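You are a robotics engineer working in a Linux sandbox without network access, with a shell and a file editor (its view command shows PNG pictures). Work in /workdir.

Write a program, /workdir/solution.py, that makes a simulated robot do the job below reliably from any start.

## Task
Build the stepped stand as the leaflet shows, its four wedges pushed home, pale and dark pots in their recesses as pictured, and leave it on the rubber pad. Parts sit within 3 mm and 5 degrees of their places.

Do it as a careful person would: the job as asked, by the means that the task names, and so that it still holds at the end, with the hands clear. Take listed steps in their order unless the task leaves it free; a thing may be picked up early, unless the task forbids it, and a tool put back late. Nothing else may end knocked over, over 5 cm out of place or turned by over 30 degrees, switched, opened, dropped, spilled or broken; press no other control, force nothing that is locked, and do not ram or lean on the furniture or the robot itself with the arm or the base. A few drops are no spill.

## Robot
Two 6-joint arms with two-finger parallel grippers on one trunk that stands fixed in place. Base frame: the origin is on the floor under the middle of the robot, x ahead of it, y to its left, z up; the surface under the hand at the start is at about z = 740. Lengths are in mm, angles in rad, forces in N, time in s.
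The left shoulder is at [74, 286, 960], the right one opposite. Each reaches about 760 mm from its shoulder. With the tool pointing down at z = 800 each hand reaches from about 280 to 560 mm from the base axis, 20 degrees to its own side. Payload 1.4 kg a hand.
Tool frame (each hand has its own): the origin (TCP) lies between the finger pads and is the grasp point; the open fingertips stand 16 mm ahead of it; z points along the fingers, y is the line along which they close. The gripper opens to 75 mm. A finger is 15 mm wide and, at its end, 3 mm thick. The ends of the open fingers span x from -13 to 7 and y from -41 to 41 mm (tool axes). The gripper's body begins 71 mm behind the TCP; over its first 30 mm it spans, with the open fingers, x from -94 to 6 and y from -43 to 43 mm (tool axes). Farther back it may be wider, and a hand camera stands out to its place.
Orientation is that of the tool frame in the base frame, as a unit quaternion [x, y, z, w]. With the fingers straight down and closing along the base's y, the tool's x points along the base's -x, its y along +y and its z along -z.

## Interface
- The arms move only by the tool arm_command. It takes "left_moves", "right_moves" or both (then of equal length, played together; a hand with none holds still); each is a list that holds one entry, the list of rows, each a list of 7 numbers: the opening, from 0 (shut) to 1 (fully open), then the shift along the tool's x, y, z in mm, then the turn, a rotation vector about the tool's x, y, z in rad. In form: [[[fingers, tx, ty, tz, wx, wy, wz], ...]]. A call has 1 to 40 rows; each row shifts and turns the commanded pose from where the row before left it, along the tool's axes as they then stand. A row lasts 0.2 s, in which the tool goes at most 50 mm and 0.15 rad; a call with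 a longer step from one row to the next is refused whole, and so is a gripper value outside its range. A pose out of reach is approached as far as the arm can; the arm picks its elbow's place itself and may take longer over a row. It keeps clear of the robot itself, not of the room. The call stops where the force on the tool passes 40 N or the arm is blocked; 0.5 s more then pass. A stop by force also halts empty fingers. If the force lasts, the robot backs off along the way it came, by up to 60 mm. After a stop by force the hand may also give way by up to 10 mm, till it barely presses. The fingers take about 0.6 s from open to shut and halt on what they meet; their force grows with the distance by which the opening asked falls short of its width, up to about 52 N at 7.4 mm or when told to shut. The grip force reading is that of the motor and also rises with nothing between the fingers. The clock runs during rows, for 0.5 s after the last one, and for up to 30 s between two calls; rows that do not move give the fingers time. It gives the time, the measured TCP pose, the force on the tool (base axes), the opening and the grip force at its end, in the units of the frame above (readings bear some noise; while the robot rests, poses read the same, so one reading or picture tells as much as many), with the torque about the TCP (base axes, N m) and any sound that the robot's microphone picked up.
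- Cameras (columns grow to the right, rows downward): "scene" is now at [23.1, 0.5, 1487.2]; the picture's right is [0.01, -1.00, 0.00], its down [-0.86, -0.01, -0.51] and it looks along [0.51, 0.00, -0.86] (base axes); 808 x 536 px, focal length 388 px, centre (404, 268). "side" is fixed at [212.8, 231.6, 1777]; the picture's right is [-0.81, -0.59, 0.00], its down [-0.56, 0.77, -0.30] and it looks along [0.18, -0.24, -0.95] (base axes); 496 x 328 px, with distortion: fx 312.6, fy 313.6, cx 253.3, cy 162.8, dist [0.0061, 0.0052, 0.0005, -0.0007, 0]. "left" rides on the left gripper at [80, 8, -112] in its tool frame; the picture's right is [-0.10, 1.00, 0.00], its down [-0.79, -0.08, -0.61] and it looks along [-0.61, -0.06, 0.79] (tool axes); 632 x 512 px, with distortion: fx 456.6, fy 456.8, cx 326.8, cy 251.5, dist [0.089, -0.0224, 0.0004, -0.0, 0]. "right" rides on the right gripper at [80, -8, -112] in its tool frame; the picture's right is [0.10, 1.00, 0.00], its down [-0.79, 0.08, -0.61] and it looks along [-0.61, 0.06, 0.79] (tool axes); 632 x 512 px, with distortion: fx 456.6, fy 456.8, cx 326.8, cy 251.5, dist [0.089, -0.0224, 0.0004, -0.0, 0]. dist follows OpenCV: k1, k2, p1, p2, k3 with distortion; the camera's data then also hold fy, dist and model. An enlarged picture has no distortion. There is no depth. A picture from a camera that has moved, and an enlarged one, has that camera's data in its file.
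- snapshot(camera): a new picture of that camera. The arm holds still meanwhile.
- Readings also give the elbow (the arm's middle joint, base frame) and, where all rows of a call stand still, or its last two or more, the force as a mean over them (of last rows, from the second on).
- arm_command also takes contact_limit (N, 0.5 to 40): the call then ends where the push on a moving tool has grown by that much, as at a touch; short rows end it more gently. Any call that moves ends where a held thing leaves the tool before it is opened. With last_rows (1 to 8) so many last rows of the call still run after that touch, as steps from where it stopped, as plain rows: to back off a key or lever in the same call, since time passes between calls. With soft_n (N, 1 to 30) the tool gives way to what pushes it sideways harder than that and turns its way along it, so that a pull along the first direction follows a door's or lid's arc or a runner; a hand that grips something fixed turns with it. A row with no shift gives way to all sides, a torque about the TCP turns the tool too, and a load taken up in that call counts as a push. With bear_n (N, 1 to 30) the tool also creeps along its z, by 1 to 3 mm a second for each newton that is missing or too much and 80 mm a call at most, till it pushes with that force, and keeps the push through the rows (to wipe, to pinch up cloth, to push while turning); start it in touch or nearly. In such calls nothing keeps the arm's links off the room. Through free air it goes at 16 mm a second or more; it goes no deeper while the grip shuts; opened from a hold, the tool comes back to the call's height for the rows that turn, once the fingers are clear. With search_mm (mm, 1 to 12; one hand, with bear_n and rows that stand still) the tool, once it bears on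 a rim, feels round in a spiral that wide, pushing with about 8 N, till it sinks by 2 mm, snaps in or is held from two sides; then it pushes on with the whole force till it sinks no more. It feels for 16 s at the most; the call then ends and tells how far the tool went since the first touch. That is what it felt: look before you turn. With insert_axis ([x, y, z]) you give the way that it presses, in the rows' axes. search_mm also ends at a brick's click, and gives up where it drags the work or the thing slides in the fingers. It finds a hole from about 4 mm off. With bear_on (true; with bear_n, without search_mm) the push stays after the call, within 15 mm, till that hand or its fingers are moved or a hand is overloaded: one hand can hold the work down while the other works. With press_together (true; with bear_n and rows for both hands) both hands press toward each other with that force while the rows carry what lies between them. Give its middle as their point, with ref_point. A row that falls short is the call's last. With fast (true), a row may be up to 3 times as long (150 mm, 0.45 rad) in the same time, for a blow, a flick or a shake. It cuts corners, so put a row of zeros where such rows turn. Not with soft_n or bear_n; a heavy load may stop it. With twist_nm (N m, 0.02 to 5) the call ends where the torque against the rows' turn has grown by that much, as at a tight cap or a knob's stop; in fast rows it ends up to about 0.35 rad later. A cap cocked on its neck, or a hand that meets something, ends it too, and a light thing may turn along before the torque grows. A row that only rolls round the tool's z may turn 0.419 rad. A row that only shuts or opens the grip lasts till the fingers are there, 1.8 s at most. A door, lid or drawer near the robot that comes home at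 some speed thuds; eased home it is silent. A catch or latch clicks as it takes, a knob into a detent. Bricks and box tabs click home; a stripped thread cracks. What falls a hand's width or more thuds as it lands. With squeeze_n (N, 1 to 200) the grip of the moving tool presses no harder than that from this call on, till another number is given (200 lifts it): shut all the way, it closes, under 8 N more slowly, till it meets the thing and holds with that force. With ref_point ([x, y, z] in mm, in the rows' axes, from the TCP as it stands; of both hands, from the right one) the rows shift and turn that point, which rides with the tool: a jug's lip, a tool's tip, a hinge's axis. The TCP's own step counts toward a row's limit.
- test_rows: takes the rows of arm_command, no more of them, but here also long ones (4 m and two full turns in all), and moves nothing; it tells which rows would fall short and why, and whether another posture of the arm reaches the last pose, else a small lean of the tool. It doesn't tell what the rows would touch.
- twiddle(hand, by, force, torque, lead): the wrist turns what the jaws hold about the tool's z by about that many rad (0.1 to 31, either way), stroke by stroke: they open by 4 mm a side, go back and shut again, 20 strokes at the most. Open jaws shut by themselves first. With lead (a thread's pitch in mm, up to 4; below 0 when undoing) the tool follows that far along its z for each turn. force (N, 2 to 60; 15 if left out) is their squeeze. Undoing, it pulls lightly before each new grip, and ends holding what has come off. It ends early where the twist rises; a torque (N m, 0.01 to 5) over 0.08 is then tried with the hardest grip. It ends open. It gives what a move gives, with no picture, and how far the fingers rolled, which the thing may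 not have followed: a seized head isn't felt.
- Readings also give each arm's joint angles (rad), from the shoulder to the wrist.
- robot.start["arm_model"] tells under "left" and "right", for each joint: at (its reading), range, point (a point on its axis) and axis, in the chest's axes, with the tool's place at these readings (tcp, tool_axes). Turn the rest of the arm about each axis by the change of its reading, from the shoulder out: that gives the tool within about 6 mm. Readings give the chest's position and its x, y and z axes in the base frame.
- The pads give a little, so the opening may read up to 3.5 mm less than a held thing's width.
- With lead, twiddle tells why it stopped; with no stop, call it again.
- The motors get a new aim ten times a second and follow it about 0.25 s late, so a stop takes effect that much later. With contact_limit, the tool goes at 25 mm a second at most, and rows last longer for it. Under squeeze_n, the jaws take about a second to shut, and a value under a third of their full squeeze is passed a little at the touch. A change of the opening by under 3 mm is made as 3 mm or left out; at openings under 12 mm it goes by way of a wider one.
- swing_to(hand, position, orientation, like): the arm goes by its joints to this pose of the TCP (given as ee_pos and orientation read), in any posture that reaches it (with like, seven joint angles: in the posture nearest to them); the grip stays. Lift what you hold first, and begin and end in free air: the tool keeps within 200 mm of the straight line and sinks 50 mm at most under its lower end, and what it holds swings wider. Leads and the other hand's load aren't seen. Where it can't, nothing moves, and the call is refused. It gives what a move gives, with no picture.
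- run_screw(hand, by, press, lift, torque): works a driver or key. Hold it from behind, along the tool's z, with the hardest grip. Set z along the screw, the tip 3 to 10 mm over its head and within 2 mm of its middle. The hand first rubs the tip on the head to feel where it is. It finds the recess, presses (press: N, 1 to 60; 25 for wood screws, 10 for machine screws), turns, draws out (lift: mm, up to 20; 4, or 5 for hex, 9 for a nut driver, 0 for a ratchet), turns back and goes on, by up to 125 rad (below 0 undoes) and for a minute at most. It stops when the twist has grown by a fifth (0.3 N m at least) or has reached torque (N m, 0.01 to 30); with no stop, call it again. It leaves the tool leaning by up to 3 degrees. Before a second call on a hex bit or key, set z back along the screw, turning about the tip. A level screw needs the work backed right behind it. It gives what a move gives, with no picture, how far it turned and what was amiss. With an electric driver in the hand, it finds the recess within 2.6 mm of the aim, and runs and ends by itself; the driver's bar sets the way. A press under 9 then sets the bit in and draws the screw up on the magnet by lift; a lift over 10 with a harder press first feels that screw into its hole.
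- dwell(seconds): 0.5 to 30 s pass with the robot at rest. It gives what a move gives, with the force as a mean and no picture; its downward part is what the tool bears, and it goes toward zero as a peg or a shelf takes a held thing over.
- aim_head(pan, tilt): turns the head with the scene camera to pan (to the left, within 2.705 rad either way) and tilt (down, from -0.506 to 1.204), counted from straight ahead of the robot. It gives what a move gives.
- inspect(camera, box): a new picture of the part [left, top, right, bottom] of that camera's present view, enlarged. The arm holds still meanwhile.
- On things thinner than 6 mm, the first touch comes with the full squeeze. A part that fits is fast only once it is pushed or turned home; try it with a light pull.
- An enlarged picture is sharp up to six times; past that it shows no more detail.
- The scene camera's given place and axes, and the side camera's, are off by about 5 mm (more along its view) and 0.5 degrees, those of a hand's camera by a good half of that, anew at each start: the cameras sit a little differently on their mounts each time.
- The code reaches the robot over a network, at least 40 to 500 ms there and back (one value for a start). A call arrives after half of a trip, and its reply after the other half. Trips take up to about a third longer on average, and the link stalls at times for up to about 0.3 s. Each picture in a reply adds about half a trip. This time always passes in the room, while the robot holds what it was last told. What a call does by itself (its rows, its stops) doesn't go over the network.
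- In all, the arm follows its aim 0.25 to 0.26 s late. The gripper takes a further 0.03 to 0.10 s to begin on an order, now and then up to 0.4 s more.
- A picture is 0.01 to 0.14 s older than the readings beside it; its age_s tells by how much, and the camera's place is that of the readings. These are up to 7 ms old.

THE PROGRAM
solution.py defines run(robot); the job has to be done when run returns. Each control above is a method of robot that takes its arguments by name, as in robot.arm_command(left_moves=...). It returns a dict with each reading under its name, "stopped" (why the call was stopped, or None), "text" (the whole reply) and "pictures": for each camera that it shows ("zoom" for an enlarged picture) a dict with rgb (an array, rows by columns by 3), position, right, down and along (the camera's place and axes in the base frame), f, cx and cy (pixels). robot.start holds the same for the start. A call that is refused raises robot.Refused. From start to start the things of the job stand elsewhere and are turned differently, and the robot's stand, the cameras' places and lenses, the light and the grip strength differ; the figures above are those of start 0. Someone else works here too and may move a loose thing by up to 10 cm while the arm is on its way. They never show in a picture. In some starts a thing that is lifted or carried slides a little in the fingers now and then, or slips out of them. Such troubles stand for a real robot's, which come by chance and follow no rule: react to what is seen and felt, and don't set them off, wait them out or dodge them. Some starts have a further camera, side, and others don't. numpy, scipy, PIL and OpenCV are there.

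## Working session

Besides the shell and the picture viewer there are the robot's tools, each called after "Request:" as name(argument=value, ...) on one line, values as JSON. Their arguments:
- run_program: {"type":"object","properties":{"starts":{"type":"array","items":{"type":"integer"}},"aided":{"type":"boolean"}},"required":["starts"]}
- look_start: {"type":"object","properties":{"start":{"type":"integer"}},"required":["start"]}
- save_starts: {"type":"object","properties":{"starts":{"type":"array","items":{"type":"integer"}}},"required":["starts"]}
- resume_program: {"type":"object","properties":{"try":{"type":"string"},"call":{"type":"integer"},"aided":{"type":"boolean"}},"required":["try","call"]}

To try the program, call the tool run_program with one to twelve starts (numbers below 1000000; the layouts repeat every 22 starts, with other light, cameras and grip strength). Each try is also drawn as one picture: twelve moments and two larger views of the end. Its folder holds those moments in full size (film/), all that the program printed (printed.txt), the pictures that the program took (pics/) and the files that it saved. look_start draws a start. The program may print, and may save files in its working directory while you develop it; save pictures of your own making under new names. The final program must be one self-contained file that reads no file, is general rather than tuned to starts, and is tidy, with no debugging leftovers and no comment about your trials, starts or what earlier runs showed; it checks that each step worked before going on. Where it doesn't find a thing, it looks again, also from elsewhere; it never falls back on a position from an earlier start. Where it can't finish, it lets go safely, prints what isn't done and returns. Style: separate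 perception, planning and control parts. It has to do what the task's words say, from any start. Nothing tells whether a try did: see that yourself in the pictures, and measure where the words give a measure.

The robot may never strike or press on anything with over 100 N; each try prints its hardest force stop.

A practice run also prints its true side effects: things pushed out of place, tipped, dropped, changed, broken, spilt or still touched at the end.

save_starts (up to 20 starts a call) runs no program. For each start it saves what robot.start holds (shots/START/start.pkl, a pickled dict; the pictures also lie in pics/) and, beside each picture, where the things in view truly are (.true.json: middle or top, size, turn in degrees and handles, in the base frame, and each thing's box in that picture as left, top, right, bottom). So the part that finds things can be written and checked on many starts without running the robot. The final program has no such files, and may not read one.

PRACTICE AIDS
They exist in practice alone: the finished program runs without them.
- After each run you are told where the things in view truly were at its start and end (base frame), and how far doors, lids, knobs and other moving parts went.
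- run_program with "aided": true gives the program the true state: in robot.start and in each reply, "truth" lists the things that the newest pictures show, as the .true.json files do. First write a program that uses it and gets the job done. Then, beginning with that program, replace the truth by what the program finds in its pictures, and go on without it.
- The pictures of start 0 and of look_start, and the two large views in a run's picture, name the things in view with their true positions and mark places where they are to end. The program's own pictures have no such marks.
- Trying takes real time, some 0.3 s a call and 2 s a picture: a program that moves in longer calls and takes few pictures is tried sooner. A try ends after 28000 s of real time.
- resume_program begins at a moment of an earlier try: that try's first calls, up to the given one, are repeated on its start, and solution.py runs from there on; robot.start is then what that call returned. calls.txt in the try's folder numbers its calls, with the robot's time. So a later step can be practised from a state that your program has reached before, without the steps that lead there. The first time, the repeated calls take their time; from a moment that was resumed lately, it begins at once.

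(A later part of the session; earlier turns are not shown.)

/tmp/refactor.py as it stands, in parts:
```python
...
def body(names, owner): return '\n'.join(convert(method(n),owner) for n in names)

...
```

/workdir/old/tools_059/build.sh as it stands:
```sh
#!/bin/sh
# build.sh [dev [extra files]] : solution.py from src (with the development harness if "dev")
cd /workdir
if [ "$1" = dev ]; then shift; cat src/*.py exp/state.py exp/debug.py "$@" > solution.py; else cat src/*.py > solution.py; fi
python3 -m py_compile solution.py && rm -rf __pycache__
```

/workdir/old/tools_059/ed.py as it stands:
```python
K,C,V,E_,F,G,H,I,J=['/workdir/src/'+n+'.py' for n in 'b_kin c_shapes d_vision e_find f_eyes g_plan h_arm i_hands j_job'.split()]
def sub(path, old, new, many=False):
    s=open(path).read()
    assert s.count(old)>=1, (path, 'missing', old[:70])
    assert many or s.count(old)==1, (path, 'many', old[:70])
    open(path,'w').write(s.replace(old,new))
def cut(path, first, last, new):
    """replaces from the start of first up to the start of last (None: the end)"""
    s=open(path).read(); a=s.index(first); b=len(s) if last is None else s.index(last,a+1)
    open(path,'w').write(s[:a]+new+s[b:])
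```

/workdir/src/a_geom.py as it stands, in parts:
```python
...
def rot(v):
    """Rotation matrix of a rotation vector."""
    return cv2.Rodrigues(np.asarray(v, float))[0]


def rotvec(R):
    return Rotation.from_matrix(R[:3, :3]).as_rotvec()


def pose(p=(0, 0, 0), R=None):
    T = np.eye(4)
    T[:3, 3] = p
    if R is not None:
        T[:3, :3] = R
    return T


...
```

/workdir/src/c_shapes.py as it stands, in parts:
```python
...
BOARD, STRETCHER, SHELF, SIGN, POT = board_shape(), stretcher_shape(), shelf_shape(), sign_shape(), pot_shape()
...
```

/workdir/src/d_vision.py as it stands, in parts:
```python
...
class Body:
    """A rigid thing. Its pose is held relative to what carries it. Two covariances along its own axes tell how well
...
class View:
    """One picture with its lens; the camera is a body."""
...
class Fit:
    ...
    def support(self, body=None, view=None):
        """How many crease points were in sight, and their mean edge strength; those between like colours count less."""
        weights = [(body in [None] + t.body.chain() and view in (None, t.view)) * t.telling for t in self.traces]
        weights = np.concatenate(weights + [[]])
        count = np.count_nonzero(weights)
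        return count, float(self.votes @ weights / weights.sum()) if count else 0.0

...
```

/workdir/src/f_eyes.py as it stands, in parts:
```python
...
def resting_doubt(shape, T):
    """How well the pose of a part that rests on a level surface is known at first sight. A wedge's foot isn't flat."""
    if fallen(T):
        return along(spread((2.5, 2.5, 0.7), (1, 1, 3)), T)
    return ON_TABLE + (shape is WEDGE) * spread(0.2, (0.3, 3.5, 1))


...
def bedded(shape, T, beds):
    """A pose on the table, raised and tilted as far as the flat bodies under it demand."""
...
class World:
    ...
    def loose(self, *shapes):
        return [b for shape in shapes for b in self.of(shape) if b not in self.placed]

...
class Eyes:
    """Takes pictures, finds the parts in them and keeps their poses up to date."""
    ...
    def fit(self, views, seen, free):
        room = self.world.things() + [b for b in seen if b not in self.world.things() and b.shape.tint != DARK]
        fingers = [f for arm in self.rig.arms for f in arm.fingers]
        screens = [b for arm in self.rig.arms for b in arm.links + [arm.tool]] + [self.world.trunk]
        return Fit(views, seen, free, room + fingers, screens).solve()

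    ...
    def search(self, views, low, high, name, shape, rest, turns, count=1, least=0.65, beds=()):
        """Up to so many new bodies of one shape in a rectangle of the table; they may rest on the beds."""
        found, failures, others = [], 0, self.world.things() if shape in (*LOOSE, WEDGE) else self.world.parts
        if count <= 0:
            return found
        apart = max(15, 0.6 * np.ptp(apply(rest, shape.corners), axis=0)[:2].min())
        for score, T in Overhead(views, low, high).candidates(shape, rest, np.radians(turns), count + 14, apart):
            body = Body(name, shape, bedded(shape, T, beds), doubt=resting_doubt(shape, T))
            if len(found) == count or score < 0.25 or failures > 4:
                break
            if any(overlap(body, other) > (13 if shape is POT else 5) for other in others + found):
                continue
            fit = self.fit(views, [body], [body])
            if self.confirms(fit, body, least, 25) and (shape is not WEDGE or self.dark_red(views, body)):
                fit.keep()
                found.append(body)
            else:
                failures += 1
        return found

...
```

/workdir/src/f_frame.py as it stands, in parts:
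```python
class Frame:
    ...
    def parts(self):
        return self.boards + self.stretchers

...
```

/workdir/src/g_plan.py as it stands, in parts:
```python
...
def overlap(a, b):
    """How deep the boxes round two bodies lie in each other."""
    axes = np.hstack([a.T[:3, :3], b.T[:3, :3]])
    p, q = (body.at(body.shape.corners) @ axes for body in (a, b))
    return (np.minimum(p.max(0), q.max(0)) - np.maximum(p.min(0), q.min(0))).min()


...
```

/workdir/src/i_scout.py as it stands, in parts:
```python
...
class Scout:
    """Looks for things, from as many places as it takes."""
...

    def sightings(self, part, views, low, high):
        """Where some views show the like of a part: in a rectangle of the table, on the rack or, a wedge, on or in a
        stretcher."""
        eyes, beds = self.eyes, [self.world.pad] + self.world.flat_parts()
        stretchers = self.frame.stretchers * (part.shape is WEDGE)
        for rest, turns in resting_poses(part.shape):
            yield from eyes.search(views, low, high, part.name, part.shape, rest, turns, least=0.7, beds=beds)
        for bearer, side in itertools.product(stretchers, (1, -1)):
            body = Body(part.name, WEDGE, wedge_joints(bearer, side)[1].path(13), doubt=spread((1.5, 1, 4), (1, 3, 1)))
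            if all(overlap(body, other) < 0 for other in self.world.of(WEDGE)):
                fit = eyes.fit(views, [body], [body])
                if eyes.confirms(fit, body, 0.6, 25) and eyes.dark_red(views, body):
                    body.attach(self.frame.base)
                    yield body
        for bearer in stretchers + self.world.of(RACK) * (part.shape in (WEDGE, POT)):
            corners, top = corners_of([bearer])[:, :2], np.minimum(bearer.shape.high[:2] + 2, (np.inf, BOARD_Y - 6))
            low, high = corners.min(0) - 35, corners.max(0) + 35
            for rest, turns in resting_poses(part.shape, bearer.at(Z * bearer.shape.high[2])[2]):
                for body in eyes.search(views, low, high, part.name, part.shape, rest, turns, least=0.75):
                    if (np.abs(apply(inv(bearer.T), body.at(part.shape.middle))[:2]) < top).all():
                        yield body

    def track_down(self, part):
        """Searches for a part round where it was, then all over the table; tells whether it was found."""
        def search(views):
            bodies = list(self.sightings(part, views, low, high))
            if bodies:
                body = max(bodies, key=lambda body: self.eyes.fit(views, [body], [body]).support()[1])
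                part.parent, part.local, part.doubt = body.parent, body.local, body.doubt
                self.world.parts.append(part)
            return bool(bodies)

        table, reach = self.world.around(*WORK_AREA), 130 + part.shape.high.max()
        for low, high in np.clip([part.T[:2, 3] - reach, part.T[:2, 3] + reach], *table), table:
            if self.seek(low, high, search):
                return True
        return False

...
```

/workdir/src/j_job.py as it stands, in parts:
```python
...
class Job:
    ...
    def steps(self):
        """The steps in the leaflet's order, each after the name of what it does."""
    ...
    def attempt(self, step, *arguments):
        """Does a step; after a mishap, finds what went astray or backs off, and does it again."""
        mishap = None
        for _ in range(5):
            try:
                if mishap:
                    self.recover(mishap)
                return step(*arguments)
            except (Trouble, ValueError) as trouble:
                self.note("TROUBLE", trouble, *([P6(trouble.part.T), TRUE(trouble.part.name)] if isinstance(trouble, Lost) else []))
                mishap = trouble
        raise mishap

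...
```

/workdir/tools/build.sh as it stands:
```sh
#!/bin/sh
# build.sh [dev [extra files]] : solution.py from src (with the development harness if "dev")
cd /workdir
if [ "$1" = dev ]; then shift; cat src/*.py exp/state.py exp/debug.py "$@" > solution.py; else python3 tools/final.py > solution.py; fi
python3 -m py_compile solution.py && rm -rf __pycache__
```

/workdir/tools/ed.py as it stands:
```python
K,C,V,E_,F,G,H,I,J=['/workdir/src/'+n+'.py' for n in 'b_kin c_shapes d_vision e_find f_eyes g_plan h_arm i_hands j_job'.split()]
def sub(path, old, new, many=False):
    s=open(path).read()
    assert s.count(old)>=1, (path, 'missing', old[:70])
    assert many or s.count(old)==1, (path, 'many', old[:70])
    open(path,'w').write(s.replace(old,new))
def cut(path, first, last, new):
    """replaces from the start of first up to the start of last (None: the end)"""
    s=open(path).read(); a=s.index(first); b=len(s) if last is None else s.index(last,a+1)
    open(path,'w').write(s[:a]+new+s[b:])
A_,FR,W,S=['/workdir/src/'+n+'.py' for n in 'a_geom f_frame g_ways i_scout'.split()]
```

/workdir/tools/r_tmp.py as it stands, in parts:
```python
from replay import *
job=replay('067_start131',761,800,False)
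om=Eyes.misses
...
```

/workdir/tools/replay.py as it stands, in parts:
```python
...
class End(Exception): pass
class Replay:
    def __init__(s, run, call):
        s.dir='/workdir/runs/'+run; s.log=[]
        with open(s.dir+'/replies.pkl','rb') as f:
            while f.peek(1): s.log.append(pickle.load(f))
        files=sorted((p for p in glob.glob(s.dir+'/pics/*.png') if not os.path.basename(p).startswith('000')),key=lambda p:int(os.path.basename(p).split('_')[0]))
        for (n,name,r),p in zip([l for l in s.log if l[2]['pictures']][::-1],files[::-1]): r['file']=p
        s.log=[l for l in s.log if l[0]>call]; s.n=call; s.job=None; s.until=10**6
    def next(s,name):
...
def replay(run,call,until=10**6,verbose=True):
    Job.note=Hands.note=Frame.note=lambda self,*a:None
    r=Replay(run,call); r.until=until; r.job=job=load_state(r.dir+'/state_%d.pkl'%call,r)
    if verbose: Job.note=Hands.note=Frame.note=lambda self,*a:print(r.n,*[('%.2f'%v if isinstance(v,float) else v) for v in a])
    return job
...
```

```bash
cd /workdir/tools; cat > r_tmp2.py <<'E'
from replay import *
job=replay('067_start131',761,800,False)
r=job.rig.robot
views=[]
while r.n<786:
    rep=r.next('scene')
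    if r.n>=783: views.append(View(next(iter(rep['pictures'].values())),job.eyes.head)); print(r.n, views[-1].focal)
a,b=sorted(job.world.loose(SHELF),key=lambda b:b.T[0,3])
job.world.parts.remove(b); a.T=pose((455.6,217.4,740),rot(Z*math.radians(1.4)))
of=Eyes.fit
def f(self,v,seen,free):
    T=free[0].T; fit=of(self,v,seen,free); print(' fit',T[:3,3],np.degrees(rotvec(T)),fit.support()); return fit
Eyes.fit=f
print([x.T[:3,3] for x in job.scout.sightings(b,views,np.array([250,0]),np.array([720,450]))])
print('175')
job=replay('067_start175',1100,1127,False)
Eyes.fit=of
osi=Scout.sightings
def si(self,*a):
    Eyes.fit=f
    r=list(osi(self,*a)); print('sightings',[x.T[:3,3] for x in r]); raise End()
Scout.sightings=si
try: job.attempt(*job.steps()[22][1:])
except (End,Trouble) as e: print('175 end',e,job.rig.robot.n)
E
python3 r_tmp2.py 2>&1 | tail -32
```

```text
783 [1850.1 1850.1]
784 [1820. 1820.]
785 [2149.5 2149.5]
786 [2109.1 2109.1]
 fit [511.8 220.5 745.7] [-0.2  8.6  2. ] (np.int64(757), 0.3211438946301836)
 fit [455.5 217.5 750. ] [-0.  0.  2.] (np.int64(660), 0.7111791529767144)
[array([450. , 213.1, 750. ])]
175
 fit [ 407.5 -121.4  744. ] [ 0. -0.  5.] (np.int64(0), 0.0)
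 fit [ 562.  -119.9  744. ] [ 0. -0.  5.] (np.int64(0), 0.0)
 fit [ 587.5 -293.9  740. ] [0. 0. 0.] (np.int64(197), 0.12063409981206248)
 fit [ 416.5 -166.4  744. ] [ 0. -0.  0.] (np.int64(40), 0.43246298289033186)
 fit [ 467.5 -119.9  744. ] [ 0. -0.  0.] (np.int64(0), 0.0)
 fit [ 436.  -121.4  761.9] [-120.2   -0.   134. ] (np.int64(0), 0.0)
 fit [412.  -98.9 761.9] [ 64.7  64.7 -72.1] (np.int64(0), 0.0)
 fit [ 415.  -149.9  761.9] [-68.1  62.4  76. ] (np.int64(17), 0.25917193651916587)
 fit [ 482.5 -152.7  764.3] [ 66.   70.3 -64.8] (np.int64(42), 0.1450436295711992)
 fit [ 512.5 -152.7  764.3] [ 75.6  65.1 -77.7] (np.int64(33), 0.09864281556597539)
 fit [ 415.2 -234.3  760. ] [0. 0. 0.] (np.int64(354), 0.17465988171218655)
 fit [ 470.7 -234.3  760. ] [0. 0. 0.] (np.int64(339), 0.189566895843258)
 fit [ 371.7 -234.3  760. ] [0. 0. 0.] (np.int64(254), 0.20410889996523635)
 fit [ 406.2 -193.8  760. ] [ 0.  0. 10.] (np.int64(197), 0.24439901968596228)
 fit [ 359.7 -192.3  760. ] [0. 0. 0.] (np.int64(167), 0.22861975902256146)
 fit [ 443.7 -217.8  777.9] [ 64.7  64.7 -72.1] (np.int64(189), 0.36424744928148794)
 fit [ 413.7 -240.3  777.9] [ 120.2    0.  -134. ] (np.int64(219), 0.3845088173890411)
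 fit [ 487.2 -217.8  777.9] [ 68.1  62.4 -75.9] (np.int64(200), 0.20879288184091052)
 fit [ 436.2 -171.3  777.9] [ 64.7  64.7 -72.1] (np.int64(93), 0.22589759486896874)
 fit [ 445.2 -265.8  777.9] [-68.1  62.4  75.9] (np.int64(319), 0.25591306005686354)
sightings []
175 end  1127
```

```bash
cd /workdir; python3 - <<'E'
exec(open('/workdir/tools/ed.py').read())
sub(F,'''            body = Body(name, shape, bedded(shape, T, beds), doubt=resting_doubt(shape, T))
''','''            body = Body(name, shape, T, doubt=resting_doubt(shape, T))
            body.T = bedded(shape, T, [bed for bed in beds if overlap(body, bed) > 3
                                       and not (bed.shape is shape and np.linalg.norm((bed.T - T)[:2, 3]) < 12)])
''')
E
cd tools; python3 r_tmp2.py 2>&1 | sed -n 5,9p; (python3 dry2.py 065_start109 57 4 1 2>&1 | tail -12 | cut -c1-200) & (python3 dry.py 14 16 2>&1 | tail -14 | cut -c1-200); wait
```

```text
 fit [512.5 220.5 740. ] [0. 0. 2.] (np.int64(401), 0.823369555286067)
[array([513.2, 220. , 740. ])]
175
 fit [ 407.5 -121.4  744. ] [ 0. -0.  5.] (np.int64(0), 0.0)
 fit [ 562.  -119.9  744. ] [ 0. -0.  5.] (np.int64(0), 0.0)
065_start109 [466. -56.] 72s ok |4 lst35/-10(0.16) |5 R[38. 20. -3.]82/45 lst35/-10(0.18) |6 rbo35/-1(0.61) |7 rbo35/-1(0.56) lbo35/-1(0.49) |8 |9 |10 rbo35/-1(0.55) lbo35/-1(0.42) rwe38/-1(0.40) |11 
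14 None [ 415. -100.] 63s ok R[38.  0. -3.]32/45 lsh30/-1(0.56) lsh30/-1(0.42) rsh45/-4(0.28) lsi60/-11(0.13) rpo25/-0(0.66) rpo25/-0(0.37) rpo30/-1(0.59) rpo35/-2(0.32) rpo55/-10(0.20) rpo20/-1(0.27)
16 None [415.   0.] 52s ok R[0. 0. 7.]77/35 lsh30/-1(0.42) lsh30/-1(0.36) lsh30/-1(0.42) lsi60/-4(0.15) rpo25/-0(0.50) rpo25/-0(0.67) rpo25/-0(0.41) rpo25/-0(0.29) rpo45/-9(0.13) rpo45/-3(0.28)
```

```bash
cd /workdir; for d in runs/0[3-6]*_start*; do [ -f $d/log.txt ] && awk -v d=$(basename $d) '/> take (left|right)/{p=$NF; if(p=="")p=$(NF-1)} /held thing left/{print d, $1, p, $6,$7,$8}' $d/log.txt; done | awk '{split($1,a,"_"); k=a[2]" "$3; if(!(k in s)){s[k]=1; print}}' | cut -c1-70 | column -c 200; echo; for d in runs/0[3-6]*_start*; do [ -f $d/log.txt ] && grep -l "STATE pot 2 -1" $d/log.txt; done | wc -l
```

```text
65bash: column: command not found
```

```bash
cd /workdir; for d in runs/0[2-6]*_start*; do [ -f $d/log.txt ] && awk -v d=$(basename $d) '/> take (left|right)/{p=$6} /held thing left/{print d, $1, p, $7,$8,$9}' $d/log.txt; done | awk '{split($1,a,"_"); k=a[2]" "$3; if(!(k in s)){s[k]=1; print}}' | tr -d '[]' | awk '{printf "%s:%s:%s z%d; ", $1,$2,$3,$6}' | sed 's/_start/\//g'
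```

```text
035/0:118:stretcher z0; 040/34:664:shelf z0; 044/26:1021:pot z854; 044/32:517:wedge z859; 049/39:594:shelf z0; 049/50:628:shelf z0; 049/69:881:sign z0; 050/70:961:sign z0; 057/63:606:pot z846; 062/103:722:shelf z0; 065/110:924:sign z0; 067/135:688:shelf z0; 067/153:966:shelf z0; 067/175:830:shelf z0; 067/175:1115:pot z971; 
```

```bash
cd /workdir; for r in 049_start69:881 050_start70:961 065_start110:924; do d=${r%:*}; c=${r#*:}; echo "== $d"; awk -v c=$c '{n=substr($1,2)+0} n>=c-3 && n<=c+0' runs/$d/log.txt | grep -vE "fit|took|route" | cut -c1-190 | tail -6; grep -E "TROUBLE|found" runs/$d/log.txt | awk -v c=$c '{n=substr($1,2)+0} n>c' | cut -c1-150 | head -4; tail -1 runs/$d/printed.txt | cut -c1-150; done
```

```text
== 049_start69
[878 1282s]   l 1 at [493.  -65.6 787.9] miss [-0.1 -0.5 -1.7] F [ 0.6 -0.5  0.1] o 5.00
[879 1284s]   l 6 at [493.3 -64.7 810.7] miss [-0.3 -0.9  2.2] F [-0.5  0.1 -0.6] o 5.00
[881 1288s]   l 19 at [436.8 -23.6 993.8] miss [-38.8 -48.2   9.6] F [-0.8  0.4 -1.8] o 0.00 heard: thud stopped in row 11 (left hand): the held thing left the tool; the commanded pose is no
[881 1288s] NOTE TROUBLE the sign went astray [434.4 -51.5 950.6] [ 1.8  2.4 -1.3] 
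[881 1288s] > recover 
[979 1380s] NOTE TROUBLE the sign went astray [434.4 -51.5 740. ] [ 0.   0.  -1.3] 
[1074 1465s] NOTE TROUBLE the sign went astray [434.4 -51.5 740. ] [ 0.   0.  -1.3] 
[1168 1549s] NOTE TROUBLE the sign went astray [434.4 -51.5 740. ] [ 0.   0.  -1.3] 
[1262 1631s] NOTE TROUBLE the sign went astray [434.4 -51.5 740. ] [ 0.   0.  -1.3] 
Stopped: the sign went astray. Not done: the sign, the pots, the last check.
== 050_start70
[958 1446s]   l 3 at [593.2  36.  787. ] miss [-0.2  1.4 -1.9] F [-0.4  0.5  0.2] o 22.20
[959 1448s]   l 3 at [592.5  36.7 785.1] miss [ 0.5  0.6 -0. ] F [-0.1  0.7 -0.4] o 22.20
[960 1449s]   l 1 at [591.8  36.8 784.7] miss [1.2 0.6 0.3] F [-1.6  0.7 -0.2] o 5.10
[961 1450s]   l 6 at [592.6  37.4 807.8] miss [-0.8 -0.7  1.9] F [ 0.8  0.3 -1.1] o 0.00 stopped in row 6 (left hand): the held thing left the tool; the commanded pose is now the measured on
[961 1450s] NOTE TROUBLE the sign went astray [594.6   8.1 768.1] [ 0.1 -2.8  0.1] 
[961 1450s] > recover 
[971 1466s] NOTE found [593.5   8.6 745.1] [-0.1 -0.2  0.3]
The stand is built.
== 065_start110
[921 1360s]   l 3 at [592.1  29.1 784.9] miss [ 0.3  0.7 -0.6] F [ 1.3 -0.3 -0.9] o 22.30
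[922 1361s]   l 3 at [592.8  29.1 786.8] miss [-0.4  0.7 -2.4] F [-0.7 -0.5  0. ] o 22.30
[923 1362s]   l 1 at [592.1  29.5 784.9] miss [ 0.3  0.3 -0.6] F [-5.6  0.8  0.6] o 5.00
[924 1364s]   l 6 at [591.9  29.8 814.4] miss [ 0.3 -0.3 -4.5] F [0.2 0.4 0. ] o 0.00 stopped in row 6 (left hand): the held thing left the tool; the commanded pose is now the measured one
[924 1364s] NOTE TROUBLE the sign went astray [592.3  -0.  774.6] [-0.1 -0.7  0. ] 
[924 1364s] > recover 
[934 1385s] NOTE found [593.2   7.1 745. ] [-0.1 -0.1 -0.1]
The stand is built.
```

```bash
cd /workdir; sed -n 30,33p runs/066_start109/calls.txt | cut -c1-300; ls runs/066_start109; python3 - <<'E'
exec(open('/workdir/tools/ed.py').read())
sub(J,'''        mishap = None
        for _ in range(5):''','''        mishap = None
        for _ in range(7):''')
E
cd tools; cat > r_tmp.py <<'E'
from replay import *
job=replay('067_start120',874,935,True)
try: job.attempt(job.pot,0,-1)
except (End,Trouble) as e: print('end',e,job.rig.robot.n)
E
python3 r_tmp.py 2>&1 | grep -v watch | tail -5 | cut -c1-200
```

```text
30 31.2 s inspect
31 31.3 s inspect
32 47.2 s arm_command
33 47.3 s snapshot
calls.txt
film
film.png
pics
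printed.txt
solution.py
end  935
```

```bash
cd /workdir/tools; cat > r_tmp.py <<'E'
from replay import *
job=replay('067_start120',874,935,False)
def wrap(cls,name):
    o=getattr(cls,name)
    def f(self,*a,**k):
        print(job.rig.robot.n,name,[getattr(x,'name',None) or (str(x) if isinstance(x,Exception) else '') for x in a]); return o(self,*a,**k)
    setattr(cls,name,f)
for c,n in ((Hands,'lift'),(Hands,'let_go'),(Job,'recover'),(Scout,'find'),(Scout,'track_down'),(Hands,'take'),(Eyes,'look')): wrap(c,n)
try: job.attempt(job.pot,0,-1)
except (End,Trouble) as e: print('end',e,job.rig.robot.n)
E
python3 r_tmp.py 2>&1 | tail -18 | cut -c1-200
```

```text
877 take ['', 'pot', '', '']
879 look ['', '', '']
882 look ['', '', '']
892 lift ['', '']
893 look ['', '', '', '', '', '']
894 look ['', '', '', '', '', '']
896 look ['', '', '', '', '', '']
end  935
```

```bash
cd /workdir/tools; sed -i 's/^try: job.attempt/Hands.measure=lambda *a,**k:(_ for _ in ()).throw(Trouble("x"))\ntry: job.attempt/' r_tmp.py; python3 r_tmp.py 2>&1 | tail -9 | cut -c1-200; cd ..; tools/build.sh; python3 tools/unused.py solution.py; python3 tools/attrs.py solution.py; awk 'length>125' solution.py | wc -l; wc -l solution.py; grep -nE "note|TRUE|P6|truth" solution.py | head; python3 -c "import ast;ast.parse(open('solution.py').read())"; cp -r src old/src_068
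```

```text
893 let_go ['']
893 recover ['the pot went astray']
902 find ['pot']
903 track_down ['pot']
915 recover ['the pot went astray']
916 find ['pot']
917 track_down ['pot']
922 look ['']
end  935
unused []
undefined []
0
2839 solution.py
```

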